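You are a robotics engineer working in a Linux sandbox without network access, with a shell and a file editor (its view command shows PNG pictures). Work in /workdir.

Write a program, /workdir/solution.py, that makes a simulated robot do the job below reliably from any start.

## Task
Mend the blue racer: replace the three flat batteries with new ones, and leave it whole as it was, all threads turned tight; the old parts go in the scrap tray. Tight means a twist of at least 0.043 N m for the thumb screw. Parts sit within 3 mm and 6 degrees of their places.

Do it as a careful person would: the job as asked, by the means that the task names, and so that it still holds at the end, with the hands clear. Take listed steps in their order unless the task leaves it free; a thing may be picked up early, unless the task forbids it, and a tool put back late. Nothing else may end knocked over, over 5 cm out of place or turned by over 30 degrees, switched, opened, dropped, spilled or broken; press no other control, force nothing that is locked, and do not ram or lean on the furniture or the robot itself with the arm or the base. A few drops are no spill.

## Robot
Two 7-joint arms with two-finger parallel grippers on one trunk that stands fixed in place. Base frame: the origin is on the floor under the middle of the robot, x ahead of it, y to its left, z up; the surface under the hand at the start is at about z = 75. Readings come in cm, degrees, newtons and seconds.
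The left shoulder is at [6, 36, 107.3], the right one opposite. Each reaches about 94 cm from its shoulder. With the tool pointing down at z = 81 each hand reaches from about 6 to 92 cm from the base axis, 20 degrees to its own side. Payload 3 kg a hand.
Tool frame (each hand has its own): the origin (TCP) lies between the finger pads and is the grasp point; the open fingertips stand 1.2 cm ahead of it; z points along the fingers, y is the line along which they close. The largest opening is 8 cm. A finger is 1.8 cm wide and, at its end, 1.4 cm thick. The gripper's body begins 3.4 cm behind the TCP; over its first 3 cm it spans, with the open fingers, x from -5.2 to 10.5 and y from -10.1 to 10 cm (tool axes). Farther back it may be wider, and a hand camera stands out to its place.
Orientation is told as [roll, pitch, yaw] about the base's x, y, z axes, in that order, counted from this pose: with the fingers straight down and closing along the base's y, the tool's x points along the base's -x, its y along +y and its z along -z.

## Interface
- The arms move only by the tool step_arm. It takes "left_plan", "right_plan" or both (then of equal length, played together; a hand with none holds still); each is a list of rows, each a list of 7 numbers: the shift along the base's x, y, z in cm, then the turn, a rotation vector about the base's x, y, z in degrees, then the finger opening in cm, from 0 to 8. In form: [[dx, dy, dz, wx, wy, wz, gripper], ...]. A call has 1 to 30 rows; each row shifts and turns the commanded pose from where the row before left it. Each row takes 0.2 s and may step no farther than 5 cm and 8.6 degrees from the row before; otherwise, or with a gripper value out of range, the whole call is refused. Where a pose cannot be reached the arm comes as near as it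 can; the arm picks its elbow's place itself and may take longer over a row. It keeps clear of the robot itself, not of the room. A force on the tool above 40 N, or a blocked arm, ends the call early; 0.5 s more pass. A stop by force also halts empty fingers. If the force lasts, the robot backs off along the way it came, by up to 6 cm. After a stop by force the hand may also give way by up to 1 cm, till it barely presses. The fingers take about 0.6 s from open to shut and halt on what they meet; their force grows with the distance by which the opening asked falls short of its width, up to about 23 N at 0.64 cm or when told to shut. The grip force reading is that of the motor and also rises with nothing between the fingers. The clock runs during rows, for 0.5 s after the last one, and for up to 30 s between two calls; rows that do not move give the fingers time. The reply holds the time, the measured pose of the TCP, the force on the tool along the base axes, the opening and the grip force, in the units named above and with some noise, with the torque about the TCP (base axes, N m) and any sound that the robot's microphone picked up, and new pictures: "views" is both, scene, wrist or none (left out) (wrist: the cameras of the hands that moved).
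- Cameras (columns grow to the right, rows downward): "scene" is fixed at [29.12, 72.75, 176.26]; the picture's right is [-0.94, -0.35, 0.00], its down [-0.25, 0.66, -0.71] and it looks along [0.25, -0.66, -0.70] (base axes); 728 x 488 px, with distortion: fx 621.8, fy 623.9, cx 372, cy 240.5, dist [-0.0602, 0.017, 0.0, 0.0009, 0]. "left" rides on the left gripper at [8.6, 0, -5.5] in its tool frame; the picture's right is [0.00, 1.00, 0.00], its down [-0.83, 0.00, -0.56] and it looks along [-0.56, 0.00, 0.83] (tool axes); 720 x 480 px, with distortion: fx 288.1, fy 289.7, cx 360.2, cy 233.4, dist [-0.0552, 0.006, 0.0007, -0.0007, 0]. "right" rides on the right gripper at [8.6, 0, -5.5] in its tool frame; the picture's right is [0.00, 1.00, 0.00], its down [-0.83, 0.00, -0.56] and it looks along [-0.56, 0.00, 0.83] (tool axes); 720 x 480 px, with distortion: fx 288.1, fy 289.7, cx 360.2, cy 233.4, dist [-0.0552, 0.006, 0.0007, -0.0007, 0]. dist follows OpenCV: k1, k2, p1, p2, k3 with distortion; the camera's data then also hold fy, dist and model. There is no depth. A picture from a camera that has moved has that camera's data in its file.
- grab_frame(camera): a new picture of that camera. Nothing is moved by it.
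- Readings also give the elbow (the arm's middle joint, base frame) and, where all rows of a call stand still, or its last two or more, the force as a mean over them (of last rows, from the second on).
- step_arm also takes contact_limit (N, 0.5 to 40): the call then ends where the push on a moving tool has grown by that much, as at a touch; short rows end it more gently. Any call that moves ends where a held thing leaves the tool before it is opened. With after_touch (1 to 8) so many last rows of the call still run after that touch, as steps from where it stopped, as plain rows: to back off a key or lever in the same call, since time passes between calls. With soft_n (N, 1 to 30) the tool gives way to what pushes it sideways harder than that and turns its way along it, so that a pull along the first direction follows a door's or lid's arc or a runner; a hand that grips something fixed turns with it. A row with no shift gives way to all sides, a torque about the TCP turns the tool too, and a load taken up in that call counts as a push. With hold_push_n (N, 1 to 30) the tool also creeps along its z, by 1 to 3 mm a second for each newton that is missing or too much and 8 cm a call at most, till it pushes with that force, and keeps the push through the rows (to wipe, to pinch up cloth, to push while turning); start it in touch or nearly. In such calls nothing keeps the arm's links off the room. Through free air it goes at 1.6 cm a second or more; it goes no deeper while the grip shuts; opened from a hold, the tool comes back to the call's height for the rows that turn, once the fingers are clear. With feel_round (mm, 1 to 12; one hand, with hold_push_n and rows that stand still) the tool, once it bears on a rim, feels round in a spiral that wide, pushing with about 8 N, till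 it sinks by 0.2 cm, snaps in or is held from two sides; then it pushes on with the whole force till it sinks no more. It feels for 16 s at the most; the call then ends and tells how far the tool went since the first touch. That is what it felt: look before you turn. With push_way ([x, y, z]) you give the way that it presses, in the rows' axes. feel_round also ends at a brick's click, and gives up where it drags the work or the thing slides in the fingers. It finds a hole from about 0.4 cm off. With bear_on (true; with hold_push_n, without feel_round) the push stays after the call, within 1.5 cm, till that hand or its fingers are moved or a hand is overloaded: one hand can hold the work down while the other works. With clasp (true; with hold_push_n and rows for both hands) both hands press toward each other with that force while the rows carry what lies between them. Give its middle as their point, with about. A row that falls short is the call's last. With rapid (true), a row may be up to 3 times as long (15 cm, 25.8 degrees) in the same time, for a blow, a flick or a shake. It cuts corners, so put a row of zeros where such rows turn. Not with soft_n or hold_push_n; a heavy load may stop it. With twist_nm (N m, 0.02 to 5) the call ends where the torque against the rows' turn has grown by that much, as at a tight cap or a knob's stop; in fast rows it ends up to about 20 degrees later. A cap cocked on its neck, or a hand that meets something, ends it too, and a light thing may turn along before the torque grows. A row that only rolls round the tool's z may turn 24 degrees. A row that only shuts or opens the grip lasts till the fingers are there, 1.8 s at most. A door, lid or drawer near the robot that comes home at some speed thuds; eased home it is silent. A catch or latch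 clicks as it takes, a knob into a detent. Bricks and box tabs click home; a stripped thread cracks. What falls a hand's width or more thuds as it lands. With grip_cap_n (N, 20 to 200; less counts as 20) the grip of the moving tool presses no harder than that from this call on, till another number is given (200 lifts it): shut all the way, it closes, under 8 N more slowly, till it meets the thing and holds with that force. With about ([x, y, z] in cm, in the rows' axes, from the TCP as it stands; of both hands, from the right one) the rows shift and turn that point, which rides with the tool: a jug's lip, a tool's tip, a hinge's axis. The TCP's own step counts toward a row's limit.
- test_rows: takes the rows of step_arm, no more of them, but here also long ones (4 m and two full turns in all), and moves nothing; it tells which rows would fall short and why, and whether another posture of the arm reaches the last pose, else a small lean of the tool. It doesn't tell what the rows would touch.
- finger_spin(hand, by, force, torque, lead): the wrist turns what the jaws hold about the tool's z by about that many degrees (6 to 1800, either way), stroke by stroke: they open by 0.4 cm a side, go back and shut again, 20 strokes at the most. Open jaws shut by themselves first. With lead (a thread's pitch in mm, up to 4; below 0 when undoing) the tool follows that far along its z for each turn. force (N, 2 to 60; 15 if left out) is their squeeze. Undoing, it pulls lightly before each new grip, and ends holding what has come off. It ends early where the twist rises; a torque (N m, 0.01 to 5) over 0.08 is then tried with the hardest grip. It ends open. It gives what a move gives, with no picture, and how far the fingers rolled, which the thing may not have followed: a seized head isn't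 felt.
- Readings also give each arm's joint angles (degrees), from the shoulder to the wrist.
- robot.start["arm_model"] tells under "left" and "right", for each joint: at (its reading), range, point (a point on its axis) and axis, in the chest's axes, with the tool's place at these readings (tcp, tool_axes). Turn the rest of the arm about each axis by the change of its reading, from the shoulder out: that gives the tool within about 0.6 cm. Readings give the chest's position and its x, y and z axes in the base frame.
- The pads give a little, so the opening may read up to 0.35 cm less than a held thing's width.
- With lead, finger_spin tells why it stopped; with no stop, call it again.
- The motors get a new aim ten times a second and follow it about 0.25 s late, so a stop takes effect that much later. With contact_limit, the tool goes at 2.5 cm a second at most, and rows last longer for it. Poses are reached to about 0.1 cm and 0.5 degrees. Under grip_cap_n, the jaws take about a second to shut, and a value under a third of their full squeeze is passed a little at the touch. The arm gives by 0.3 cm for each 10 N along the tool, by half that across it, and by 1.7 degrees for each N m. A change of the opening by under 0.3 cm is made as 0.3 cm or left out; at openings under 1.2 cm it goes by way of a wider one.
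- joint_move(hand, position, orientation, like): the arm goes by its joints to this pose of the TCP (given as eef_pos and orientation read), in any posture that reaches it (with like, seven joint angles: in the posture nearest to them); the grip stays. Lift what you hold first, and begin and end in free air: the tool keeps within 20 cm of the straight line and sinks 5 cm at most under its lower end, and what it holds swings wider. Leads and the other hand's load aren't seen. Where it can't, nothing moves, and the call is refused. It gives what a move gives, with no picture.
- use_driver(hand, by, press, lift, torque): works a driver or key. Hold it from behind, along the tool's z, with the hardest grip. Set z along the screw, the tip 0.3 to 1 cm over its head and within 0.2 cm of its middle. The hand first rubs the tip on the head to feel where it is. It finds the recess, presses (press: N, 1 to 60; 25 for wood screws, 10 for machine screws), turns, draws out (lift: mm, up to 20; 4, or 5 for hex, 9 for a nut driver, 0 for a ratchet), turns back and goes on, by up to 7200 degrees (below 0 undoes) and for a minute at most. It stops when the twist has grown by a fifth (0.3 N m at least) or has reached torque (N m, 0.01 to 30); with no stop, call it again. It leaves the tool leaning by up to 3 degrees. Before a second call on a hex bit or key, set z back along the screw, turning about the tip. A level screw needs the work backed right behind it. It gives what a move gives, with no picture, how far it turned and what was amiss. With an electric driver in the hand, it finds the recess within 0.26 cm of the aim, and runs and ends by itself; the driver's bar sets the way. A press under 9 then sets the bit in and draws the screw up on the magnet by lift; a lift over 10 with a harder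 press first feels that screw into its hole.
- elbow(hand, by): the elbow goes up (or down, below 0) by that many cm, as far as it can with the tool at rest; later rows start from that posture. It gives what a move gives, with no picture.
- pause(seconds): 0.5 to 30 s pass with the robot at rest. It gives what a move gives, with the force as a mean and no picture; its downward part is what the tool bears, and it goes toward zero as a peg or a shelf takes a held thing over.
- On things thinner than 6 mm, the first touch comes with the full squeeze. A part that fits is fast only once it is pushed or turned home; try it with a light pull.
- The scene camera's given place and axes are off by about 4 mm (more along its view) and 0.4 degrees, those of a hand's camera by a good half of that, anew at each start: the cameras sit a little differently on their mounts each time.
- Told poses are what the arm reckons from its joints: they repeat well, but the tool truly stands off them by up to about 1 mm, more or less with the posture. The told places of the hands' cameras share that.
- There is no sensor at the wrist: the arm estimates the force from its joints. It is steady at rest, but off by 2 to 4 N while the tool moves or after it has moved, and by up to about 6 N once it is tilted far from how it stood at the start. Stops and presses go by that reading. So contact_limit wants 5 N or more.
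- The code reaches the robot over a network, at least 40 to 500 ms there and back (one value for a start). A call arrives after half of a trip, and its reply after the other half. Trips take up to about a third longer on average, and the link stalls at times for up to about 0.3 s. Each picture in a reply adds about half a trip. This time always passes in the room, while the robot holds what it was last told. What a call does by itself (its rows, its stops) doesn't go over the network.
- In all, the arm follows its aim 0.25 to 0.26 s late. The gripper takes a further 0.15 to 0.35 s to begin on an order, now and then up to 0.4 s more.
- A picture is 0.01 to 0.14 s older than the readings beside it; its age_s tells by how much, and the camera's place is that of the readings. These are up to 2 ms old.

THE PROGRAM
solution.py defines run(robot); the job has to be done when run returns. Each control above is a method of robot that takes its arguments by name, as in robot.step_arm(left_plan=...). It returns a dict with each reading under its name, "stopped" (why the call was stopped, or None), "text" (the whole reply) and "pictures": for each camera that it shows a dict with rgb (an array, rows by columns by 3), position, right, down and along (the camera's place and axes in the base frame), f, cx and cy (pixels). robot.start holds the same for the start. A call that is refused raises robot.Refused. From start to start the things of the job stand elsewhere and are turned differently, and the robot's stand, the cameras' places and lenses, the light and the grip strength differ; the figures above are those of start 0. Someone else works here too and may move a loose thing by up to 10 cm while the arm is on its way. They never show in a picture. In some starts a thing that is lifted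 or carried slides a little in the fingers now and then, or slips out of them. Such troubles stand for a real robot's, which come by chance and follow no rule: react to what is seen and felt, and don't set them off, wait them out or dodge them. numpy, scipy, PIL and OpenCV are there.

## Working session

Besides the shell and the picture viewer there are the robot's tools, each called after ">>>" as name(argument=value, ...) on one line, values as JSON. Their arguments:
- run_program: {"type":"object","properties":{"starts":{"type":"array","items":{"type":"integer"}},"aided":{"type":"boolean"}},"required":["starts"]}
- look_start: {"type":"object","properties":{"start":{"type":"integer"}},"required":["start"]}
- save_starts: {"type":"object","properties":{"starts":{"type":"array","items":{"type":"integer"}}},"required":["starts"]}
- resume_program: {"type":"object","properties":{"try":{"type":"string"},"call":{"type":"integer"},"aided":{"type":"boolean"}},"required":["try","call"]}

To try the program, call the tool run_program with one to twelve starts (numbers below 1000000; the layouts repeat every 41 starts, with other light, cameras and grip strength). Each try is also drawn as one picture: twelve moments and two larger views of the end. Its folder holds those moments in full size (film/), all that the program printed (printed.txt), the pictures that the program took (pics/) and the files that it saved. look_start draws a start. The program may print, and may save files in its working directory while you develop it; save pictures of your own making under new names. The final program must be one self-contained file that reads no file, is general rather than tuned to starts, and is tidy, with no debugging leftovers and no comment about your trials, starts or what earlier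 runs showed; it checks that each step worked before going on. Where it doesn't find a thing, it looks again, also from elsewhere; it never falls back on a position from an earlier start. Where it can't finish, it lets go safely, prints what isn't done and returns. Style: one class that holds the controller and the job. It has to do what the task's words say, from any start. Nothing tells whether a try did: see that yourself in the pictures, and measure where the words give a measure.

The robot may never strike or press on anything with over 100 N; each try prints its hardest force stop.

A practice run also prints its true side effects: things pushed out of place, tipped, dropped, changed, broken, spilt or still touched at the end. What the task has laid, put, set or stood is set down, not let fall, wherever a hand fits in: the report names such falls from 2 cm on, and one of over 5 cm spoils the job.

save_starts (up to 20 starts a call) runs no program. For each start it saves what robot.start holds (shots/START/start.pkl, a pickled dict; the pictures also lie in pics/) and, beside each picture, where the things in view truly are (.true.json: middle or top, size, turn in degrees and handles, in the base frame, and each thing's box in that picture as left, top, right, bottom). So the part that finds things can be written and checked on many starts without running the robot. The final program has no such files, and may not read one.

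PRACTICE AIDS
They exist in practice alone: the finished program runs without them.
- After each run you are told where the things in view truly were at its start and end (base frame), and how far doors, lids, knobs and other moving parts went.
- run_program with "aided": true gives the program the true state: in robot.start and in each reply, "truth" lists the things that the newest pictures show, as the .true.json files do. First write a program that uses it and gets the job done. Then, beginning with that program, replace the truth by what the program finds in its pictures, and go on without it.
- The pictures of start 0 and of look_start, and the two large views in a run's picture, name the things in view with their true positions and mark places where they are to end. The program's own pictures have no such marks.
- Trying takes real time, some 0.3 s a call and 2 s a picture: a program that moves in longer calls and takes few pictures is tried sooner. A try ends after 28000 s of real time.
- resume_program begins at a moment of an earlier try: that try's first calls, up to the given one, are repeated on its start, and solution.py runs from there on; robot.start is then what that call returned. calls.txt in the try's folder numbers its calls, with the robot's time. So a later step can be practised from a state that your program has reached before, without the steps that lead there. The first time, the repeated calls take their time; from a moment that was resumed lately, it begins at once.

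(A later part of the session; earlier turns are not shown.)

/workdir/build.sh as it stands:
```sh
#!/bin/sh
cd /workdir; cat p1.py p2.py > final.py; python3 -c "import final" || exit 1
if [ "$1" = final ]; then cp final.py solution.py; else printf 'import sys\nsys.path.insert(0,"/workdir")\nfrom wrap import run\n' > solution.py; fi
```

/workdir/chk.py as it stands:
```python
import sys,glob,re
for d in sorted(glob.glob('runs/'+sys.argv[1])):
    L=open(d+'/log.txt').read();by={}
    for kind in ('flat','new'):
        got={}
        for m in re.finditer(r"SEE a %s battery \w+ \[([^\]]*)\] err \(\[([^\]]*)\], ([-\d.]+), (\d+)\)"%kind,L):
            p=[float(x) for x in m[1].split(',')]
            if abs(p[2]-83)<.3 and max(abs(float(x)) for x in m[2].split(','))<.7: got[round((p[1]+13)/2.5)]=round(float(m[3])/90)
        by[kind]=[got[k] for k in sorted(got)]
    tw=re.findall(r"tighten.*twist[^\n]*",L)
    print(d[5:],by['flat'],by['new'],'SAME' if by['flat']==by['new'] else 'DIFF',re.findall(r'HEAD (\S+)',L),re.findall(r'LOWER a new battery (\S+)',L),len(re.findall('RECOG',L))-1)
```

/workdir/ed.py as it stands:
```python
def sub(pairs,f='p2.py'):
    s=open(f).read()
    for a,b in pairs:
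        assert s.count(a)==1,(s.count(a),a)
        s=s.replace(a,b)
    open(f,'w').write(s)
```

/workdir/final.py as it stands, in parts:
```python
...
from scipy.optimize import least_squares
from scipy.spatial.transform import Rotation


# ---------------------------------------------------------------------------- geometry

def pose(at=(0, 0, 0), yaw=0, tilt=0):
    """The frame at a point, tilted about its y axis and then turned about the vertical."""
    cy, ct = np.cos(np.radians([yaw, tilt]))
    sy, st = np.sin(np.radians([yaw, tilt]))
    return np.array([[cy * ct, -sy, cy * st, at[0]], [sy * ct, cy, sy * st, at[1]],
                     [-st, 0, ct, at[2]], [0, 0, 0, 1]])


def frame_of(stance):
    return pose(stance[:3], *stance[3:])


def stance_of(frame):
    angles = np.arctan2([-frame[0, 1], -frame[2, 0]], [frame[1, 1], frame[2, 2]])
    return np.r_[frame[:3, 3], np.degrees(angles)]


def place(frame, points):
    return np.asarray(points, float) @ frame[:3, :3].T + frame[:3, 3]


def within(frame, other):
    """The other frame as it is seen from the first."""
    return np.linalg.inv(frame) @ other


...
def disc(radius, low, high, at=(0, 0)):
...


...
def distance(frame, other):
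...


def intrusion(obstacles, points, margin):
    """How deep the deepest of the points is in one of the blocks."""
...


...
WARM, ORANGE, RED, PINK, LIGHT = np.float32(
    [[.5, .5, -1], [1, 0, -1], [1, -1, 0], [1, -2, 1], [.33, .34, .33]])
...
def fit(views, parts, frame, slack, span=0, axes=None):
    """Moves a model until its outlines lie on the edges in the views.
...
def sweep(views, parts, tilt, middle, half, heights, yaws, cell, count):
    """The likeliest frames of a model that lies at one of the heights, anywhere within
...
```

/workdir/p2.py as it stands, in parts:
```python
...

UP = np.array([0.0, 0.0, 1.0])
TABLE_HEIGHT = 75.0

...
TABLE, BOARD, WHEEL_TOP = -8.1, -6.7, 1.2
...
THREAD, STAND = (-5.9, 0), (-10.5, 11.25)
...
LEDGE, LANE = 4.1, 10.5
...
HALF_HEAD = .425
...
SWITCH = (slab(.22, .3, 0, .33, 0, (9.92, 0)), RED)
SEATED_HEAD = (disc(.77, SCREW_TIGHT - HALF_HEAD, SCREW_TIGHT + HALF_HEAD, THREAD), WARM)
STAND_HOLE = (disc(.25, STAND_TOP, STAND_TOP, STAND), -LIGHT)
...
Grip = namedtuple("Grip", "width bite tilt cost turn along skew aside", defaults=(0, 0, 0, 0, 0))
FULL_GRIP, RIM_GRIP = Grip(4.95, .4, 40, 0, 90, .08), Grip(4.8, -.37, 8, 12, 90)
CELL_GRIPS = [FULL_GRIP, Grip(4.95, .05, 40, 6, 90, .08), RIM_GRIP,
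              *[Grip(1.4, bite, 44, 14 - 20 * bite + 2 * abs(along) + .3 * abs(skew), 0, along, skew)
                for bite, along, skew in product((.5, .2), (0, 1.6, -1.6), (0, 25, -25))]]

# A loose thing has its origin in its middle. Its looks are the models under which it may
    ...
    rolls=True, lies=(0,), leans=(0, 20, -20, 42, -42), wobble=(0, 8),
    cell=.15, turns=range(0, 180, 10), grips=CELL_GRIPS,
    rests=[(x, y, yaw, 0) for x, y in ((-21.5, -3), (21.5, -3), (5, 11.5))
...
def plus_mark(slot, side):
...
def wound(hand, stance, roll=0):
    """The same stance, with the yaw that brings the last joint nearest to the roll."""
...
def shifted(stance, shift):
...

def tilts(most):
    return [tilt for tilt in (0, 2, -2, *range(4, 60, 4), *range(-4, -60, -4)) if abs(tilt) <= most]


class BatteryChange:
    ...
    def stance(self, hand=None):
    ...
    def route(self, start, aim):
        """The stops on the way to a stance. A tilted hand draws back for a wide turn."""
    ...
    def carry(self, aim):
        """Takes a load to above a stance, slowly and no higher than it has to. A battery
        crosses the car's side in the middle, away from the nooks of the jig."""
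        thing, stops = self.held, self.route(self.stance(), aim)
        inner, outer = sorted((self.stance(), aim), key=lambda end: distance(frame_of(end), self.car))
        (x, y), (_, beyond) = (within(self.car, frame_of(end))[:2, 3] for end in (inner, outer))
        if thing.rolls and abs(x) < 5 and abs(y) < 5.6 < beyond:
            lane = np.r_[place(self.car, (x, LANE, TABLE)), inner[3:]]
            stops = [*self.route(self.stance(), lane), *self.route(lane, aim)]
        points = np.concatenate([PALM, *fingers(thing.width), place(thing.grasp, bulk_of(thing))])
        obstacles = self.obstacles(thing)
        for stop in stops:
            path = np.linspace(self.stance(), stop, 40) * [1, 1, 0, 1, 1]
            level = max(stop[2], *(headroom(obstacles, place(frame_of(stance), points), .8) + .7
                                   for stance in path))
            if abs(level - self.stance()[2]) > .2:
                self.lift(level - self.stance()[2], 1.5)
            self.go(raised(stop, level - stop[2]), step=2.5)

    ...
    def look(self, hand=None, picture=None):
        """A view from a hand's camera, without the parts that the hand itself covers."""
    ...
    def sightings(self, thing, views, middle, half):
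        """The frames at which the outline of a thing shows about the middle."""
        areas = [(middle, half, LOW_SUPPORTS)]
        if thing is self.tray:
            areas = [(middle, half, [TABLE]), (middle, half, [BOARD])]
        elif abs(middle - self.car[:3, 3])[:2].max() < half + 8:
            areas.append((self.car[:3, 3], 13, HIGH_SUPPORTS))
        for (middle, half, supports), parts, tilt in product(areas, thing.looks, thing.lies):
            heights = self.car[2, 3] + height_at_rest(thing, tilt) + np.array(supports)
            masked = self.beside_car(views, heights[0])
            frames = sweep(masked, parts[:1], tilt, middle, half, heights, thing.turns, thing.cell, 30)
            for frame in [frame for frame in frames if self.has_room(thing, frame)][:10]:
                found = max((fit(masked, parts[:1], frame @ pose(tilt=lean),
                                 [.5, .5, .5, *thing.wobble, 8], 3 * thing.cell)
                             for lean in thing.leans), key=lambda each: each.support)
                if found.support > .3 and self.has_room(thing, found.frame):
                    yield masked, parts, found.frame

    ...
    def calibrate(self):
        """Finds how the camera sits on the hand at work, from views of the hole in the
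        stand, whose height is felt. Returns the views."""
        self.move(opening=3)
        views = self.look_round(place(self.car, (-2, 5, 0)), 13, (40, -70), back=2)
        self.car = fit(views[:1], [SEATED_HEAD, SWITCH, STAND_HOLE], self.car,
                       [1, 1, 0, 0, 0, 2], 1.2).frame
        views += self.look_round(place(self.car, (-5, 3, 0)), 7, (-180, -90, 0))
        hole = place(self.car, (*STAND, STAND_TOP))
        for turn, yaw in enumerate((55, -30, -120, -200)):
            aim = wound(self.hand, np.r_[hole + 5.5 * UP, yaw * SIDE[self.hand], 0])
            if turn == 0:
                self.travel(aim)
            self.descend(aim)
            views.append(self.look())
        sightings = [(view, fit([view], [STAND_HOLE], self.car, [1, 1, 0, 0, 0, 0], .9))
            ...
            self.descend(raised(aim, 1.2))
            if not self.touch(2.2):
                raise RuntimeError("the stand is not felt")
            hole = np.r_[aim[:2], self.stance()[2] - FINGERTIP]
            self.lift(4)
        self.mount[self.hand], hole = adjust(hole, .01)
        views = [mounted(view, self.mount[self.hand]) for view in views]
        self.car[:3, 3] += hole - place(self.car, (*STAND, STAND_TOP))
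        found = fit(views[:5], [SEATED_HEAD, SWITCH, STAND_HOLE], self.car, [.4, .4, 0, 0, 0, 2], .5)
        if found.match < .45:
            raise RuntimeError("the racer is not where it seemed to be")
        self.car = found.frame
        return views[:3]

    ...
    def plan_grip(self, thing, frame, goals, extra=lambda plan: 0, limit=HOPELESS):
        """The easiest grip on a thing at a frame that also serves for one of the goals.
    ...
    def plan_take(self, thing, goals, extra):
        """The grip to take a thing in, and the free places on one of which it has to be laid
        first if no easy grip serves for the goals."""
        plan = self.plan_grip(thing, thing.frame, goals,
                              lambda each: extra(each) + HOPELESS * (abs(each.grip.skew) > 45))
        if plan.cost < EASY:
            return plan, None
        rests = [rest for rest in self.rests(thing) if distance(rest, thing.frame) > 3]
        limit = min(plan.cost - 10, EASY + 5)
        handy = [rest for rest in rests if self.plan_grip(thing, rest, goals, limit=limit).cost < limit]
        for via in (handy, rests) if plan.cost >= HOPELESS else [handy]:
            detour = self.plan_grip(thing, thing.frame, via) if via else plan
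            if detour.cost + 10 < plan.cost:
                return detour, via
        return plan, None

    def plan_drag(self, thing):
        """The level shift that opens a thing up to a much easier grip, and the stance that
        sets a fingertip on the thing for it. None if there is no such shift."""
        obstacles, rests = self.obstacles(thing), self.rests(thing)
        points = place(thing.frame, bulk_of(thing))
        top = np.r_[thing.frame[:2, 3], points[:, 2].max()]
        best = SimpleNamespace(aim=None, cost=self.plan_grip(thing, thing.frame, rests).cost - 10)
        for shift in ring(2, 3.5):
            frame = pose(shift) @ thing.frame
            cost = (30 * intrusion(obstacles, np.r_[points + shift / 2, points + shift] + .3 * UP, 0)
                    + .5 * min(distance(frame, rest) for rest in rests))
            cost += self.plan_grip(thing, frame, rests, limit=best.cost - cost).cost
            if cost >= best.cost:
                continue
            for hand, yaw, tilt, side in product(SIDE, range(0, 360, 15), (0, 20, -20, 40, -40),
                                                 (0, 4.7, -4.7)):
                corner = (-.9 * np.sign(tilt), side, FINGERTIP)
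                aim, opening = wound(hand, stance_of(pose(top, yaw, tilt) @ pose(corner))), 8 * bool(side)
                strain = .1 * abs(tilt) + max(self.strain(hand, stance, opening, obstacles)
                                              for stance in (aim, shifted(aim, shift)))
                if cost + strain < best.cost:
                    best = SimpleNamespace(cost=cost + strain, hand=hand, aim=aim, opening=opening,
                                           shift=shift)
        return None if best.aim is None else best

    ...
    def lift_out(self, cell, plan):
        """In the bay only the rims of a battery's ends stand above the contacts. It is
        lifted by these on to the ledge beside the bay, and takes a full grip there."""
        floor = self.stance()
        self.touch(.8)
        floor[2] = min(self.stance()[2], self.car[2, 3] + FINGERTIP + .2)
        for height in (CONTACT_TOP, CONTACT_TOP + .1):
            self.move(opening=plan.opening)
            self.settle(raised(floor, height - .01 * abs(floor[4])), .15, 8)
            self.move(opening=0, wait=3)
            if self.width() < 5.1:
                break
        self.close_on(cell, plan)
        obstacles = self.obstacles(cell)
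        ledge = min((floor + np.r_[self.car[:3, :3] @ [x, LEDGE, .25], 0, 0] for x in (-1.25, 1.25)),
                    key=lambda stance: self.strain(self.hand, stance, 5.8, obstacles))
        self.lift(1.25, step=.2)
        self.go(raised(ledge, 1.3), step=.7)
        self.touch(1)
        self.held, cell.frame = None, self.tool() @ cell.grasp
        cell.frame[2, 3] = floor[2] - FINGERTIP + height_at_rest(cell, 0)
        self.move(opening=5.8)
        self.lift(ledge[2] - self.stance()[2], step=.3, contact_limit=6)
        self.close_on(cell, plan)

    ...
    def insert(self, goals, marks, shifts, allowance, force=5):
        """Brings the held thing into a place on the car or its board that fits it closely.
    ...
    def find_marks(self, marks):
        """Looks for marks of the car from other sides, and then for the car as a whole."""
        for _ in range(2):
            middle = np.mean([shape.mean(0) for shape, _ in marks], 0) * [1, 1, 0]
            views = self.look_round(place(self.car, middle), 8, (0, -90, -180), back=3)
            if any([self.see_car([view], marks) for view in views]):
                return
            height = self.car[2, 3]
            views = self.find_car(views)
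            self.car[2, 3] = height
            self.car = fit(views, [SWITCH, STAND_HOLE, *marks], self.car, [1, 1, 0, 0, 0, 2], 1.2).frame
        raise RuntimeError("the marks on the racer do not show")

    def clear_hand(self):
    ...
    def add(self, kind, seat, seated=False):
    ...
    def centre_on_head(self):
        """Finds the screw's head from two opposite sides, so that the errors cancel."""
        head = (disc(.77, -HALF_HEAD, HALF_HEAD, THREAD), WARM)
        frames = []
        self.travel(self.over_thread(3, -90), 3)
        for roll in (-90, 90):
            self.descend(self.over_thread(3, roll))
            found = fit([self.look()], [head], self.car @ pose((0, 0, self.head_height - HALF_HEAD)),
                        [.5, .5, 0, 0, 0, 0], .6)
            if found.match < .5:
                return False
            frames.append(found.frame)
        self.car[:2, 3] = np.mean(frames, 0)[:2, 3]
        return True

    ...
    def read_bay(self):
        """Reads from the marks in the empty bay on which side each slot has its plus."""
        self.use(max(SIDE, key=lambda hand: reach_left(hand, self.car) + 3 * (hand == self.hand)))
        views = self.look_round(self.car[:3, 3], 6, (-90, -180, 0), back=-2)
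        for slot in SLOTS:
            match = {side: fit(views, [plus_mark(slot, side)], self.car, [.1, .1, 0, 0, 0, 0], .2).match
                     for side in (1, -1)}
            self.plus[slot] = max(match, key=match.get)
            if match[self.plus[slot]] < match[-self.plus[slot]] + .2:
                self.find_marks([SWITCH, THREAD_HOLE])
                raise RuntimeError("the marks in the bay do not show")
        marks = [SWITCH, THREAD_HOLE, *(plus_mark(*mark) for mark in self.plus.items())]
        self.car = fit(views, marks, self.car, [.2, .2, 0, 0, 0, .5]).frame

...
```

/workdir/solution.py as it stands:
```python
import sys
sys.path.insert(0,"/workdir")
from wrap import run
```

```bash
cd /workdir && cp p1.py p1_v3.py && cp p2.py p2_v3.py && cat > /tmp/e.py <<'EOF'
import sys; sys.path.insert(0,'/workdir')
from ed import sub
sub([
('''from scipy.spatial.transform import Rotation


# ---------------------------------------------------------------------------- geometry

''','''from scipy.spatial.transform import Rotation

# ---------------------------------------------------------------------------- geometry

UP = np.array([0.0, 0.0, 1.0])


'''),
], f='p1.py')
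sub([
('''UP = np.array([0.0, 0.0, 1.0])
TABLE_HEIGHT''','''TABLE_HEIGHT'''),
('''CELL_GRIPS = [FULL_GRIP, Grip(4.95, .05, 40, 6, 90, .08), RIM_GRIP,
              *[Grip(1.4, bite, 44, 14 - 20 * bite + 2 * abs(along) + .3 * abs(skew), 0, along, skew)
                for bite, along, skew in product((.5, .2), (0, 1.6, -1.6), (0, 25, -25))]]
''','''END_GRIPS = [FULL_GRIP, Grip(4.95, .05, 40, 6, 90, .08), RIM_GRIP]
BARREL_GRIPS = [Grip(1.4, bite, 44, 14 - 20 * bite + 2 * abs(along) + .3 * abs(skew), 0, along, skew)
                for bite, along, skew in product((.5, .2), (0, 1.6, -1.6), (0, 25, -25))]
'''.replace('''BARREL_GRIPS = [Grip(1.4, bite, 44, 14 - 20 * bite + 2 * abs(along) + .3 * abs(skew), 0, along, skew)
                for bite, along, skew in product((.5, .2), (0, 1.6, -1.6), (0, 25, -25))]
''','''BARREL_GRIPS = [
    Grip(1.4, bite, 44, 14 - 20 * bite + 2 * abs(along) + .3 * abs(skew), along=along, skew=skew)
    for bite, along, skew in product((.5, .2), (0, 1.6, -1.6), (0, 25, -25))]
''')),
('grips=CELL_GRIPS,','grips=END_GRIPS + BARREL_GRIPS,'),
('''        thing, stops = self.held, self.route(self.stance(), aim)
        inner, outer = sorted((self.stance(), aim), key=lambda end: distance(frame_of(end), self.car))
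        (x, y), (_, beyond) = (within(self.car, frame_of(end))[:2, 3] for end in (inner, outer))
        if thing.rolls and abs(x) < 5 and abs(y) < 5.6 < beyond:
            lane = np.r_[place(self.car, (x, LANE, TABLE)), inner[3:]]
            stops = [*self.route(self.stance(), lane), *self.route(lane, aim)]
''','''        thing, here = self.held, self.stance()
        stops = self.route(here, aim)
        inner, outer = sorted((here, aim), key=lambda end: distance(frame_of(end), self.car))
        (x, y), (_, beyond) = (within(self.car, frame_of(end))[:2, 3] for end in (inner, outer))
        if thing.rolls and abs(x) < 5 and abs(y) < 5.6 < beyond:
            lane = np.r_[place(self.car, (x, LANE, TABLE)), inner[3:]]
            stops = [*self.route(here, lane), *self.route(lane, aim)]
'''),
('''            frames = sweep(masked, parts[:1], tilt, middle, half, heights, thing.turns, thing.cell, 30)
''','''            frames = sweep(masked, parts[:1], tilt, middle, half, heights, thing.turns,
                           thing.cell, 30)
'''),
('''        self.car = fit(views[:1], [SEATED_HEAD, SWITCH, STAND_HOLE], self.car,
                       [1, 1, 0, 0, 0, 2], 1.2).frame
''','''        marks = [SEATED_HEAD, SWITCH, STAND_HOLE]
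        self.car = fit(views[:1], marks, self.car, [1, 1, 0, 0, 0, 2], 1.2).frame
'''),
('''        found = fit(views[:5], [SEATED_HEAD, SWITCH, STAND_HOLE], self.car, [.4, .4, 0, 0, 0, 2], .5)
''','''        found = fit(views[:5], marks, self.car, [.4, .4, 0, 0, 0, 2], .5)
'''),
('''        handy = [rest for rest in rests if self.plan_grip(thing, rest, goals, limit=limit).cost < limit]
''','''        handy = [rest for rest in rests
                 if self.plan_grip(thing, rest, goals, limit=limit).cost < limit]
'''),
('''            cost = (30 * intrusion(obstacles, np.r_[points + shift / 2, points + shift] + .3 * UP, 0)
                    + .5 * min(distance(frame, rest) for rest in rests))
''','''            swept = np.r_[points + shift / 2, points + shift] + .3 * UP
            cost = (30 * intrusion(obstacles, swept, 0)
                    + .5 * min(distance(frame, rest) for rest in rests))
'''),
('''                aim, opening = wound(hand, stance_of(pose(top, yaw, tilt) @ pose(corner))), 8 * bool(side)
''','''                aim = wound(hand, stance_of(pose(top, yaw, tilt) @ pose(corner)))
                opening = 8 if side else 0
'''),
('''        ledge = min((floor + np.r_[self.car[:3, :3] @ [x, LEDGE, .25], 0, 0] for x in (-1.25, 1.25)),
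''','''        ledge = min((shifted(floor, self.car[:3, :3] @ [x, LEDGE, .25]) for x in (-1.25, 1.25)),
'''),
('''            self.car = fit(views, [SWITCH, STAND_HOLE, *marks], self.car, [1, 1, 0, 0, 0, 2], 1.2).frame
''','''            self.car = fit(views, [SWITCH, STAND_HOLE, *marks], self.car,
                           [1, 1, 0, 0, 0, 2], 1.2).frame
'''),
('''            found = fit([self.look()], [head], self.car @ pose((0, 0, self.head_height - HALF_HEAD)),
                        [.5, .5, 0, 0, 0, 0], .6)
''','''            found = fit([self.look()], [head], self.car, [.5, .5, 0, 0, 0, 0], .6)
'''),
('''        head = (disc(.77, -HALF_HEAD, HALF_HEAD, THREAD), WARM)
        frames = []
''','''        head = (disc(.77, self.head_height - 2 * HALF_HEAD, self.head_height, THREAD), WARM)
        frames = []
'''),
('''            match = {side: fit(views, [plus_mark(slot, side)], self.car, [.1, .1, 0, 0, 0, 0], .2).match
                     for side in (1, -1)}
''','''            match = {side: fit(views, [plus_mark(slot, side)], self.car,
                               [.1, .1, 0, 0, 0, 0], .2).match for side in (1, -1)}
'''),
('''def tilts(most):
    return [tilt for tilt in (0, 2, -2, *range(4, 60, 4), *range(-4, -60, -4)) if abs(tilt) <= most]
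''','''def tilts(most):
    steps = (0, 2, -2, *range(4, 60, 4), *range(-4, -60, -4))
    return [tilt for tilt in steps if abs(tilt) <= most]
'''),
], f='p2.py')
EOF
python3 /tmp/e.py; rm -f cfg.json; ./build.sh; awk 'length>100{print FILENAME": "FNR": "length}' p1.py p2.py
python3 - <<'EOF'
import ast,re
src=open('/workdir/final.py').read()
t=ast.parse(src)
names=set()
for n in ast.walk(t):
    if isinstance(n,ast.FunctionDef): names.add(n.name)
for n in t.body:
    if isinstance(n,ast.Assign):
        for x in ast.walk(n.targets[0]):
            if isinstance(x,ast.Name): names.add(x.id)
print([n for n in names if len(re.findall(r'\b'+n+r'\b',src))<2])
EOF
```

```text
['__init__']
```

>>> run_program(starts=[53,54,55,56,57,58,59,60,61,62,63,64], aided=true)

```text
start 53: the program ran to its end; ended at 976 s after 509 calls; force stops 0; side effects: none; picture: runs/048_start53/film.png
truly, at the start (base frame, cm): fresh battery middle [54.3, -9.7, 77.7], turned -90.0 degrees; fresh battery middle [54.3, -13.5, 77.7], turned -90.0 degrees; fresh battery middle [54.3, -17.3, 77.7], turned -90.0 degrees; cell cover middle [63.3, 6.1, 83.6], turned -90.0 degrees; thumb screw middle [63.3, 1.1, 83.5], turned -90.0 degrees; rally scrap top [55.5, 27.7, 76.8], turned -90.0 degrees; blue racer middle [63.3, 6.8, 80.5], turned -90.0 degrees; scrap tray middle [55.5, 27.7, 77.9], turned -90.0 degrees; battery job board middle [60.5, 7.0, 78.6], turned -90.0 degrees
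truly, at the end (base frame, cm): cell cover middle [63.3, 6.2, 83.6], turned -91.0 degrees; thumb screw middle [63.2, 1.2, 83.5], turned -43.0 degrees; scrap tray middle [55.5, 27.8, 77.9], turned -90.0 degrees
truly, parts that move: test button slides from 0 (shut) to 3 (open) mm: -0 at the start, -0 to -0 on the way, -0 at the end; tester spring slides from 0 (shut) to 3 (open) mm: -0 at the start, -0 to -0 on the way, -0 at the end; tester needle turns from 0 (shut) to 85 (open) degrees: 0 at the start, 0 to 0 on the way, 0 at the end; charger switch slides from 0 (shut) to 14 (open) mm: 0 at the start, 0 to 0 on the way, 0 at the end
c507 The racer is mended.
t 976.3 MB 238

start 54: the program ran to its end; ended at 975 s after 524 calls; force stops 0; side effects: none; picture: runs/048_start54/film.png
truly, at the start (base frame, cm): fresh battery middle [69.3, -24.7, 77.7], turned -90.0 degrees; fresh battery middle [69.3, -28.5, 77.7], turned -90.0 degrees; fresh battery middle [69.3, -32.3, 77.7], turned -90.0 degrees; cell cover middle [78.3, -8.9, 83.6], turned -90.0 degrees; thumb screw middle [78.3, -13.9, 83.5], turned -90.0 degrees; rally scrap top [70.5, 12.7, 76.8], turned -90.0 degrees; scrap tray middle [70.5, 12.7, 77.9], turned -90.0 degrees; blue racer middle [78.3, -8.2, 80.5], turned -90.0 degrees; battery job board middle [75.5, -8.0, 78.6], turned -90.0 degrees
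truly, at the end (base frame, cm): cell cover middle [78.3, -8.9, 83.6], turned -90.0 degrees; thumb screw middle [78.4, -13.9, 83.5], turned -4.0 degrees; flat battery middle [69.7, 12.7, 77.5], turned 180.0 degrees; flat battery middle [71.1, 12.8, 77.5], turned 0.0 degrees; flat battery middle [68.1, 12.7, 77.5], turned -179.0 degrees; rally scrap top [70.6, 12.7, 76.8], turned -90.0 degrees
truly, parts that move: test button slides from 0 (shut) to 3 (open) mm: -0 at the start, -0 to -0 on the way, -0 at the end; tester spring slides from 0 (shut) to 3 (open) mm: -0 at the start, -0 to -0 on the way, -0 at the end; tester needle turns from 0 (shut) to 85 (open) degrees: 0 at the start, 0 to 0 on the way, 0 at the end; charger switch slides from 0 (shut) to 14 (open) mm: 0 at the start, 0 to 0 on the way, 0 at the end; green box lid turns from 0 (shut) to 115 (open) degrees: -0 at the start, -0 to -0 on the way, -0 at the end
c132 the thumb screw left the fingers
c407 the cover left the fingers
c522 The racer is mended.
t 975.1 MB 299

start 55: the program ran to its end; ended at 956 s after 519 calls; force stops 0; side effects: none; picture: runs/048_start55/film.png
truly, at the start (base frame, cm): fresh battery middle [54.3, -9.7, 77.7], turned -90.0 degrees; fresh battery middle [54.3, -13.5, 77.7], turned -90.0 degrees; fresh battery middle [54.3, -17.3, 77.7], turned -90.0 degrees; cell cover middle [63.3, 6.1, 83.6], turned -90.0 degrees; thumb screw middle [63.3, 1.1, 83.5], turned -90.0 degrees; rally scrap top [55.5, 27.7, 76.8], turned -90.0 degrees; scrap tray middle [55.5, 27.7, 77.9], turned -90.0 degrees; blue racer middle [63.3, 6.8, 80.5], turned -90.0 degrees; blue racer leaflet middle [84.3, -15.7, 88.3], turned -90.0 degrees; screwdriver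 middle [79.2, 31.3, 75.8], turned -70.0 degrees; battery job board middle [60.5, 7.0, 78.6], turned -90.0 degrees; test button middle [85.0, 17.0, 77.0], slid to -0.0 (shut 0.0, open 0.3); battery tester middle [89.0, 17.0, 76.5], turned -90.0 degrees; duster middle [79.0, 53.0, 75.3], its own corners [[70.4, 59.5, 75.1], [70.4, 58.9, 75.3], [70.8, 59.0, 75.4], [71.2, 59.3, 75.6]], 27% lying open
truly, at the end (base frame, cm): cell cover middle [63.2, 6.0, 83.6], turned -91.0 degrees; thumb screw middle [63.2, 1.0, 83.5], turned -48.0 degrees; flat battery middle [56.7, 27.9, 77.5], turned 0.0 degrees; flat battery middle [54.9, 27.8, 77.5], turned 180.0 degrees; flat battery middle [52.9, 27.8, 77.5], turned 1.0 degrees; rally scrap top [55.6, 27.8, 76.8], turned -90.0 degrees; scrap tray middle [55.6, 27.8, 77.9], turned -90.0 degrees
truly, parts that move: test button slides from 0 (shut) to 3 (open) mm: -0 at the start, -0 to -0 on the way, -0 at the end; tester spring slides from 0 (shut) to 3 (open) mm: -0 at the start, -0 to -0 on the way, -0 at the end; tester needle turns from 0 (shut) to 85 (open) degrees: 0 at the start, 0 to 0 on the way, 0 at the end; charger switch slides from 0 (shut) to 14 (open) mm: 0 at the start, 0 to 0 on the way, 0 at the end; green box lid turns from 0 (shut) to 115 (open) degrees: -0 at the start, -0 to -0 on the way, -0 at the end
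c517 The racer is mended.
t 956.4 MB 238

start 56: the program ran to its end; ended at 1031 s after 497 calls; force stops 0; side effects: none; picture: runs/048_start56/film.png
truly, at the start (base frame, cm): fresh battery middle [69.3, -4.7, 77.7], turned -90.0 degrees; fresh battery middle [69.3, -8.5, 77.7], turned -90.0 degrees; fresh battery middle [69.3, -12.3, 77.7], turned -90.0 degrees; cell cover middle [78.3, 11.1, 83.6], turned -90.0 degrees; thumb screw middle [78.3, 6.1, 83.5], turned -90.0 degrees; rally scrap top [70.5, 32.7, 76.8], turned -90.0 degrees; scrap tray middle [70.5, 32.7, 77.9], turned -90.0 degrees
truly, at the end (base frame, cm): cell cover middle [78.3, 11.1, 83.6], turned -90.0 degrees; thumb screw middle [78.3, 6.1, 83.5], turned -77.0 degrees; flat battery middle [72.4, 32.6, 77.5], turned -1.0 degrees; rally scrap top [70.6, 32.7, 76.8], turned -90.0 degrees; scrap tray middle [70.6, 32.7, 77.9], turned -90.0 degrees
truly, parts that move: test button slides from 0 (shut) to 3 (open) mm: -0 at the start, -0 to -0 on the way, -0 at the end; tester spring slides from 0 (shut) to 3 (open) mm: -0 at the start, -0 to -0 on the way, -0 at the end; tester needle turns from 0 (shut) to 85 (open) degrees: 0 at the start, 0 to 0 on the way, 0 at the end; charger switch slides from 0 (shut) to 14 (open) mm: 0 at the start, 0 to 0 on the way, 0 at the end
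c144 the screw does not stand in its stand
c495 The racer is mended.
t 1031.3 MB 291

start 57: the program ran to its end; ended at 960 s after 502 calls; force stops 0; side effects: none; picture: runs/048_start57/film.png
truly, at the start (base frame, cm): fresh battery middle [54.3, -14.7, 77.7], turned -90.0 degrees; fresh battery middle [54.3, -18.5, 77.7], turned -90.0 degrees; fresh battery middle [54.3, -22.3, 77.7], turned -90.0 degrees; cell cover middle [63.3, 1.1, 83.6], turned -90.0 degrees; thumb screw middle [63.3, -3.9, 83.5], turned -90.0 degrees; rally scrap top [55.5, 22.7, 76.8], turned -90.0 degrees; scrap tray middle [55.5, 22.7, 77.9], turned -90.0 degrees; blue racer middle [63.3, 1.8, 80.5], turned -90.0 degrees; battery job board middle [60.5, 2.0, 78.6], turned -90.0 degrees; screwdriver middle [79.2, 26.3, 75.8], turned -70.0 degrees; test button middle [85.0, 12.0, 77.0], slid to -0.0 (shut 0.0, open 0.3)
truly, at the end (base frame, cm): cell cover middle [63.3, 1.0, 83.6], turned -90.0 degrees; thumb screw middle [63.3, -3.9, 83.5], turned -25.0 degrees; flat battery middle [57.4, 22.6, 77.5], turned 0.0 degrees; flat battery middle [54.7, 22.7, 77.5], turned -179.0 degrees; flat battery middle [53.1, 22.7, 77.5], turned 1.0 degrees; rally scrap top [55.6, 22.7, 76.8], turned -90.0 degrees; scrap tray middle [55.6, 22.7, 77.9], turned -90.0 degrees; duster middle [79.0, 48.0, 75.3], its own corners [[70.4, 54.5, 75.1], [70.4, 53.9, 75.3], [70.8, 54.0, 75.4], [71.2, 54.4, 75.6]], 27% lying open
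truly, parts that move: test button slides from 0 (shut) to 3 (open) mm: -0 at the start, -0 to -0 on the way, -0 at the end; tester spring slides from 0 (shut) to 3 (open) mm: -0 at the start, -0 to -0 on the way, -0 at the end; tester needle turns from 0 (shut) to 85 (open) degrees: 0 at the start, 0 to 0 on the way, 0 at the end; charger switch slides from 0 (shut) to 14 (open) mm: 0 at the start, 0 to 0 on the way, 0 at the end; green box lid turns from 0 (shut) to 115 (open) degrees: -0 at the start, -0 to -0 on the way, -0 at the end
c500 The racer is mended.
t 960.2 MB 239

start 58: the program ran to its end; ended at 1047 s after 507 calls; force stops 0; side effects: none; picture: runs/048_start58/film.png
truly, at the start (base frame, cm): fresh battery middle [59.3, -19.7, 77.7], turned -90.0 degrees; fresh battery middle [59.3, -23.5, 77.7], turned -90.0 degrees; fresh battery middle [59.3, -27.3, 77.7], turned -90.0 degrees; cell cover middle [68.3, -3.9, 83.6], turned -90.0 degrees; thumb screw middle [68.3, -8.9, 83.5], turned -90.0 degrees; rally scrap top [60.5, 17.7, 76.8], turned -90.0 degrees; scrap tray middle [60.5, 17.7, 77.9], turned -90.0 degrees; blue racer middle [68.3, -3.2, 80.5], turned -90.0 degrees; battery job board middle [65.5, -3.0, 78.6], turned -90.0 degrees; screwdriver middle [84.2, 21.3, 75.8], turned -70.0 degrees; test button middle [90.0, 7.0, 77.0], slid to -0.0 (shut 0.0, open 0.3)
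truly, at the end (base frame, cm): cell cover middle [68.3, -3.9, 83.6], turned -90.0 degrees; thumb screw middle [68.3, -8.9, 83.5], turned -18.0 degrees; flat battery middle [59.9, 18.0, 77.5], turned 0.0 degrees; flat battery middle [62.2, 17.9, 77.5], turned -180.0 degrees; flat battery middle [58.1, 17.9, 77.5], turned -1.0 degrees; rally scrap top [60.5, 17.8, 76.8], turned -90.0 degrees; scrap tray middle [60.5, 17.8, 77.9], turned -90.0 degrees
truly, parts that move: test button slides from 0 (shut) to 3 (open) mm: -0 at the start, -0 to -0 on the way, -0 at the end; tester spring slides from 0 (shut) to 3 (open) mm: -0 at the start, -0 to -0 on the way, -0 at the end; tester needle turns from 0 (shut) to 85 (open) degrees: 0 at the start, 0 to 0 on the way, 0 at the end; charger switch slides from 0 (shut) to 14 (open) mm: 0 at the start, 0 to 0 on the way, 0 at the end; green box lid turns from 0 (shut) to 115 (open) degrees: -0 at the start, -0 to -0 on the way, -0 at the end
c505 The racer is mended.
t 1046.9 MB 240

start 59: the program ran to its end; ended at 1254 s after 665 calls; force stops 0; side effects: none; picture: runs/048_start59/film.png
truly, at the start (base frame, cm): fresh battery middle [59.3, -9.7, 77.7], turned -90.0 degrees; fresh battery middle [59.3, -13.5, 77.7], turned -90.0 degrees; fresh battery middle [59.3, -17.3, 77.7], turned -90.0 degrees; cell cover middle [68.3, 6.1, 83.6], turned -90.0 degrees; thumb screw middle [68.3, 1.1, 83.5], turned -90.0 degrees; rally scrap top [60.5, 27.7, 76.8], turned -90.0 degrees; scrap tray middle [60.5, 27.7, 77.9], turned -90.0 degrees; blue racer middle [68.3, 6.8, 80.5], turned -90.0 degrees; battery job board middle [65.5, 7.0, 78.6], turned -90.0 degrees; blue racer leaflet middle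 [89.7, -9.5, 88.3], turned -90.0 degrees
truly, at the end (base frame, cm): cell cover middle [68.4, 6.1, 83.6], turned -90.0 degrees; thumb screw middle [68.4, 1.1, 83.5], turned -14.0 degrees; flat battery middle [62.2, 27.7, 77.5], turned 0.0 degrees; flat battery middle [58.1, 27.7, 77.5], turned -180.0 degrees; flat battery middle [59.5, 27.8, 77.5], turned 2.0 degrees; scrap tray middle [60.5, 27.7, 77.9], turned -90.0 degrees
truly, parts that move: test button slides from 0 (shut) to 3 (open) mm: -0 at the start, -0 to -0 on the way, -0 at the end; tester spring slides from 0 (shut) to 3 (open) mm: -0 at the start, -0 to -0 on the way, -0 at the end; tester needle turns from 0 (shut) to 85 (open) degrees: 0 at the start, 0 to 0 on the way, 0 at the end; charger switch slides from 0 (shut) to 14 (open) mm: 0 at the start, 0 to 0 on the way, 0 at the end; green box lid turns from 0 (shut) to 115 (open) degrees: -0 at the start, -0 to -0 on the way, -0 at the end
c26 the views of the stand do not agree
c57 the racer is not where it seemed to be
c83 the views of the stand do not agree
c110 the views of the stand do not agree
c141 the racer is not where it seemed to be
c171 the racer is not where it seemed to be
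c663 The racer is mended.
t 1253.8 MB 242

start 60: the program ran to its end; ended at 1076 s after 521 calls; force stops 0; side effects: none; picture: runs/048_start60/film.png
truly, at the start (base frame, cm): fresh battery middle [59.3, -9.7, 77.7], turned -90.0 degrees; fresh battery middle [59.3, -13.5, 77.7], turned -90.0 degrees; fresh battery middle [59.3, -17.3, 77.7], turned -90.0 degrees; cell cover middle [68.3, 6.1, 83.6], turned -90.0 degrees; thumb screw middle [68.3, 1.1, 83.5], turned -90.0 degrees; rally scrap top [60.5, 27.7, 76.8], turned -90.0 degrees; scrap tray middle [60.5, 27.7, 77.9], turned -90.0 degrees; blue racer middle [68.3, 6.8, 80.5], turned -90.0 degrees; battery job board middle [65.5, 7.0, 78.6], turned -90.0 degrees
truly, at the end (base frame, cm): cell cover middle [68.3, 6.0, 83.6], turned -91.0 degrees; thumb screw middle [68.2, 1.1, 83.5], turned -49.0 degrees; flat battery middle [58.0, 27.8, 77.5], turned 0.0 degrees; flat battery middle [59.5, 27.7, 77.5], turned 3.0 degrees; scrap tray middle [60.6, 27.7, 77.9], turned -90.0 degrees
truly, parts that move: test button slides from 0 (shut) to 3 (open) mm: -0 at the start, -0 to -0 on the way, -0 at the end; tester spring slides from 0 (shut) to 3 (open) mm: -0 at the start, -0 to -0 on the way, -0 at the end; tester needle turns from 0 (shut) to 85 (open) degrees: 0 at the start, 0 to 0 on the way, 0 at the end; green box lid turns from 0 (shut) to 115 (open) degrees: -0 at the start, -0 to -0 on the way, -0 at the end; charger switch slides from 0 (shut) to 14 (open) mm: 0 at the start, 0 to 0 on the way, 0 at the end
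c519 The racer is mended.
t 1075.8 MB 242

start 61: the program ran to its end; ended at 1049 s after 487 calls; force stops 0; side effects: none; picture: runs/048_start61/film.png
truly, at the start (base frame, cm): fresh battery middle [64.3, -9.7, 77.7], turned -90.0 degrees; fresh battery middle [64.3, -13.5, 77.7], turned -90.0 degrees; fresh battery middle [64.3, -17.3, 77.7], turned -90.0 degrees; cell cover middle [73.3, 6.1, 83.6], turned -90.0 degrees; thumb screw middle [73.3, 1.1, 83.5], turned -90.0 degrees; rally scrap top [65.5, 27.7, 76.8], turned -90.0 degrees; scrap tray middle [65.5, 27.7, 77.9], turned -90.0 degrees; blue racer middle [73.3, 6.8, 80.5], turned -90.0 degrees; battery job board middle [70.5, 7.0, 78.6], turned -90.0 degrees; screwdriver middle [89.2, 31.3, 75.8], turned -70.0 degrees; test button middle [95.0, 17.0, 77.0], slid to -0.0 (shut 0.0, open 0.3)
truly, at the end (base frame, cm): cell cover middle [73.4, 6.0, 83.6], turned -90.0 degrees; thumb screw middle [73.4, 1.1, 83.5], turned -46.0 degrees; flat battery middle [66.3, 27.7, 77.5], turned -1.0 degrees; flat battery middle [63.1, 27.8, 77.5], turned -180.0 degrees; flat battery middle [64.6, 27.8, 77.5], turned 2.0 degrees; rally scrap top [65.6, 27.7, 76.8], turned -90.0 degrees; scrap tray middle [65.6, 27.7, 77.9], turned -90.0 degrees
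truly, parts that move: test button slides from 0 (shut) to 3 (open) mm: -0 at the start, -0 to -0 on the way, -0 at the end; tester spring slides from 0 (shut) to 3 (open) mm: -0 at the start, -0 to -0 on the way, -0 at the end; tester needle turns from 0 (shut) to 85 (open) degrees: 0 at the start, 0 to 0 on the way, 0 at the end; green box lid turns from 0 (shut) to 115 (open) degrees: -0 at the start, -0 to -0 on the way, -0 at the end; charger switch slides from 0 (shut) to 14 (open) mm: 0 at the start, 0 to 0 on the way, 0 at the end
c485 The racer is mended.
t 1049.0 MB 237

start 62: the program ran to its end; ended at 996 s after 502 calls; force stops 0; side effects: none; picture: runs/048_start62/film.png
truly, at the start (base frame, cm): fresh battery middle [69.3, -19.7, 77.7], turned -90.0 degrees; fresh battery middle [69.3, -23.5, 77.7], turned -90.0 degrees; fresh battery middle [69.3, -27.3, 77.7], turned -90.0 degrees; cell cover middle [78.3, -3.9, 83.6], turned -90.0 degrees; thumb screw middle [78.3, -8.9, 83.5], turned -90.0 degrees; rally scrap top [70.5, 17.7, 76.8], turned -90.0 degrees; scrap tray middle [70.5, 17.7, 77.9], turned -90.0 degrees; blue racer middle [78.3, -3.2, 80.5], turned -90.0 degrees; battery job board middle [75.5, -3.0, 78.6], turned -90.0 degrees; blue racer leaflet middle [100.1, -26.4, 88.3], turned -89.0 degrees
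truly, at the end (base frame, cm): fresh battery middle [78.4, -0.6, 83.0], turned -90.0 degrees; fresh battery middle [78.4, -5.6, 83.0], turned -90.0 degrees; cell cover middle [78.4, -4.0, 83.6], turned -90.0 degrees; thumb screw middle [78.4, -9.0, 83.5], turned -48.0 degrees; flat battery middle [69.8, 17.8, 77.5], turned 0.0 degrees; flat battery middle [71.5, 17.8, 77.5], turned 0.0 degrees; flat battery middle [68.4, 17.7, 77.5], turned 0.0 degrees; rally scrap top [70.6, 17.7, 76.8], turned -90.0 degrees
truly, parts that move: test button slides from 0 (shut) to 3 (open) mm: -0 at the start, -0 to -0 on the way, -0 at the end; tester spring slides from 0 (shut) to 3 (open) mm: -0 at the start, -0 to -0 on the way, -0 at the end; tester needle turns from 0 (shut) to 85 (open) degrees: 0 at the start, 0 to 0 on the way, 0 at the end; charger switch slides from 0 (shut) to 14 (open) mm: 0 at the start, 0 to 0 on the way, 0 at the end; green box lid turns from 0 (shut) to 115 (open) degrees: -0 at the start, -0 to -0 on the way, -0 at the end; front charger spring slides from 0 (shut) to 3 (open) mm: -0 at the start, -0 to -0 on the way, -0 at the end
c500 The racer is mended.
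t 995.6 MB 239

start 63: the program ran to its end; ended at 1004 s after 503 calls; force stops 0; side effects: none; picture: runs/048_start63/film.png
truly, at the start (base frame, cm): fresh battery middle [69.3, -19.7, 77.7], turned -90.0 degrees; fresh battery middle [69.3, -23.5, 77.7], turned -90.0 degrees; fresh battery middle [69.3, -27.3, 77.7], turned -90.0 degrees; cell cover middle [78.3, -3.9, 83.6], turned -90.0 degrees; thumb screw middle [78.3, -8.9, 83.5], turned -90.0 degrees; rally scrap top [70.5, 17.7, 76.8], turned -90.0 degrees; scrap tray middle [70.5, 17.7, 77.9], turned -90.0 degrees; blue racer middle [78.3, -3.2, 80.5], turned -90.0 degrees; battery job board middle [75.5, -3.0, 78.6], turned -90.0 degrees
truly, at the end (base frame, cm): fresh battery middle [78.4, -0.6, 83.0], turned -90.0 degrees; fresh battery middle [78.4, -5.6, 83.0], turned -90.0 degrees; cell cover middle [78.4, -4.0, 83.6], turned -90.0 degrees; thumb screw middle [78.4, -9.0, 83.5], turned -21.0 degrees; flat battery middle [68.0, 17.8, 77.5], turned -1.0 degrees; flat battery middle [71.5, 17.6, 77.5], turned 0.0 degrees; flat battery middle [69.8, 17.5, 77.5], turned 180.0 degrees; rally scrap top [70.5, 17.6, 76.8], turned -90.0 degrees
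truly, parts that move: test button slides from 0 (shut) to 3 (open) mm: -0 at the start, -0 to -0 on the way, -0 at the end; tester spring slides from 0 (shut) to 3 (open) mm: -0 at the start, -0 to -0 on the way, -0 at the end; tester needle turns from 0 (shut) to 85 (open) degrees: 0 at the start, 0 to 0 on the way, 0 at the end; charger switch slides from 0 (shut) to 14 (open) mm: 0 at the start, 0 to 0 on the way, 0 at the end; green box lid turns from 0 (shut) to 115 (open) degrees: -0 at the start, -0 to -0 on the way, -0 at the end
c501 The racer is mended.
t 1003.7 MB 237

start 64: the program ran to its end; ended at 1122 s after 506 calls; force stops 0; side effects: none; picture: runs/048_start64/film.png
truly, at the start (base frame, cm): fresh battery middle [54.3, -4.7, 77.7], turned -90.0 degrees; fresh battery middle [54.3, -8.5, 77.7], turned -90.0 degrees; fresh battery middle [54.3, -12.3, 77.7], turned -90.0 degrees; cell cover middle [63.3, 11.1, 83.6], turned -90.0 degrees; thumb screw middle [63.3, 6.1, 83.5], turned -90.0 degrees; rally scrap top [55.5, 32.7, 76.8], turned -90.0 degrees; scrap tray middle [55.5, 32.7, 77.9], turned -90.0 degrees; blue racer middle [63.3, 11.8, 80.5], turned -90.0 degrees; blue racer leaflet middle [85.8, -5.6, 88.3], turned -89.0 degrees; battery job board middle [60.5, 12.0, 78.6], turned -90.0 degrees; screwdriver middle [79.2, 36.3, 75.8], turned -70.0 degrees; test button middle [85.0, 22.0, 77.0], slid to -0.0 (shut 0.0, open 0.3)
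truly, at the end (base frame, cm): cell cover middle [63.3, 11.0, 83.6], turned -90.0 degrees; thumb screw middle [63.3, 6.0, 83.5], turned -80.0 degrees; flat battery middle [56.3, 32.7, 77.5], turned -179.0 degrees; flat battery middle [53.0, 32.7, 77.5], turned -179.0 degrees; flat battery middle [54.6, 32.7, 77.5], turned 1.0 degrees; rally scrap top [55.5, 32.7, 76.8], turned -90.0 degrees; scrap tray middle [55.5, 32.7, 77.9], turned -90.0 degrees
truly, parts that move: test button slides from 0 (shut) to 3 (open) mm: -0 at the start, -0 to -0 on the way, -0 at the end; tester spring slides from 0 (shut) to 3 (open) mm: -0 at the start, -0 to -0 on the way, -0 at the end; green box lid turns from 0 (shut) to 115 (open) degrees: -0 at the start, -0 to -0 on the way, -0 at the end; charger switch slides from 0 (shut) to 14 (open) mm: 0 at the start, 0 to 0 on the way, 0 at the end
c504 The racer is mended.
t 1122.1 MB 237
```

```bash
cd /workdir && python3 chk.py '048*' | cut -c1-150; sed -n 1,75p runs/048_start59/log.txt | grep -vE "^c[0-9]+ [0-9]" | cut -c1-150
```

```text
048_start53 [-1, 1, -1] [-1, 1, -1] SAME ['1.36', '1.75', '1.42', '1.34'] ['-0.01', '-0.07', '-0.1'] 0
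048_start54 [-1, 1, -1] [-1, 1, -1] SAME ['1.35', '1.78', '1.44', '1.35'] ['-0.05', '-0.24', '-0.11'] 2
048_start55 [-1, 1, -1] [-1, 1, -1] SAME ['1.37', '1.76', '1.46', '1.36'] ['-0.16', '-0.06', '-0.2'] 0
048_start56 [-1, 1, -1] [-1, 1, -1] SAME ['1.34', '1.75', '1.42', '1.33'] ['-0.21', '-0.06', '-0.11'] 1
048_start57 [-1, 1, -1] [-1, 1, -1] SAME ['1.36', '1.78', '1.45', '1.36'] ['-0.12', '-0.1', '-0.1'] 0
048_start58 [-1, 1, -1] [-1, 1, -1] SAME ['1.36', '1.78', '1.46', '1.37'] ['-0.01', '-0.08', '-0.03'] 0
048_start59 [-1, 1, -1] [-1, 1, -1] SAME ['1.36', '1.77', '1.46', '1.38'] ['0.44', '-0.15', '-0.09', '-0.08'] 0
048_start60 [-1, 1, -1] [-1, 1, -1] SAME ['1.37', '1.77', '1.45', '1.35'] ['-0.16', '-0.08', '-0.18'] 0
048_start61 [-1, 1, -1] [-1, 1, -1] SAME ['1.33', '1.76', '1.42', '1.35'] ['-0.09', '-0.16', '-0.09'] 0
048_start62 [-1, 1, -1] [-1, 1, -1] SAME ['1.36', '1.79', '1.44', '1.37'] ['0.04', '-0.03', '-0.04'] 0
048_start63 [-1, 1, -1] [-1, 1, -1] SAME ['1.37', '1.79', '1.46', '1.38'] ['-0.15', '-0.1', '-0.1'] 0
048_start64 [-1, 1, -1] [-1, 1, -1] SAME ['1.41', '1.8', '1.48', '1.38'] ['-0.09', '0.0', '-0.09'] 0
STEP 1 survey
     fit find_car<survey [0, 1] m 0.43 d [-0.35, -0.44, 0.38, -0.11, 0.0]
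c4 PIC left
c6 PIC left
     fit find_car<survey [2, 3] m 0.29 d [-0.17, 0.62, 0.0, 0.39, 0.0]
c9 PIC left
c11 PIC left
     fit calibrate<survey [4] m 0.34 d [-0.82, -0.79, -0.0, -0.03, -0.0]
c13 PIC left
c15 PIC left
c17 PIC left
c20 PIC left
c22 PIC left
c24 PIC left
c26 PIC left
     fit calibrate<survey [4] m 0.6 d [0.04, 0.03, -0.0, -0.0, -0.0]
     fit calibrate<survey [5] m 1.0 d [0.56, -1.03, 0.0, 0.0, 0.0]
     fit calibrate<survey [6] m 0.85 d [0.97, 0.79, -0.0, 0.0, -0.0]
     fit calibrate<survey [7] m 1.0 d [0.62, -0.93, -0.0, 0.0, -0.0]
     fit calibrate<survey [8] m 0.74 d [-0.27, 0.22, 0.0, 0.0, 0.0]
     fit calibrate<survey [9] m 0.69 d [-0.67, -0.3, -0.0, -0.0, -0.0]
     fit calibrate<survey [10] m 0.69 d [-0.71, 0.58, 0.0, 0.0, 0.0]
     fit calibrate<survey [11] m 1.0 d [0.84, -0.83, -0.0, 0.0, -0.0]
     fit calibrate<survey [12] m 0.51 d [-0.43, -0.51, 0.0, -0.0, 0.0]
PRINT c26 the views of the stand do not agree
     fit find_car<survey [13, 14] m 0.41 d [0.08, -0.43, 0.36, -0.26, 0.0]
c31 PIC left
c33 PIC left
     fit find_car<survey [15, 16] m 0.29 d [-0.19, 0.61, 0.0, 0.41, 0.0]
c36 PIC left
c38 PIC left
     fit calibrate<survey [17] m 0.36 d [-0.9, -0.76, -0.0, -0.0, -0.0]
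c40 PIC left
c42 PIC left
c44 PIC left
c47 PIC left
c49 PIC left
c51 PIC left
c53 PIC left
     fit calibrate<survey [17] m 0.83 d [-0.0, -0.0, -0.0, -0.0, -0.0]
     fit calibrate<survey [18] m 1.0 d [0.63, -1.03, 0.0, 0.0, 0.0]
     fit calibrate<survey [19] m 0.69 d [1.07, 0.76, -0.0, 0.0, -0.0]
     fit calibrate<survey [20] m 1.0 d [0.68, -0.98, -0.0, 0.0, -0.0]
     fit calibrate<survey [21] m 0.68 d [-0.24, 0.2, 0.0, 0.0, 0.0]
```

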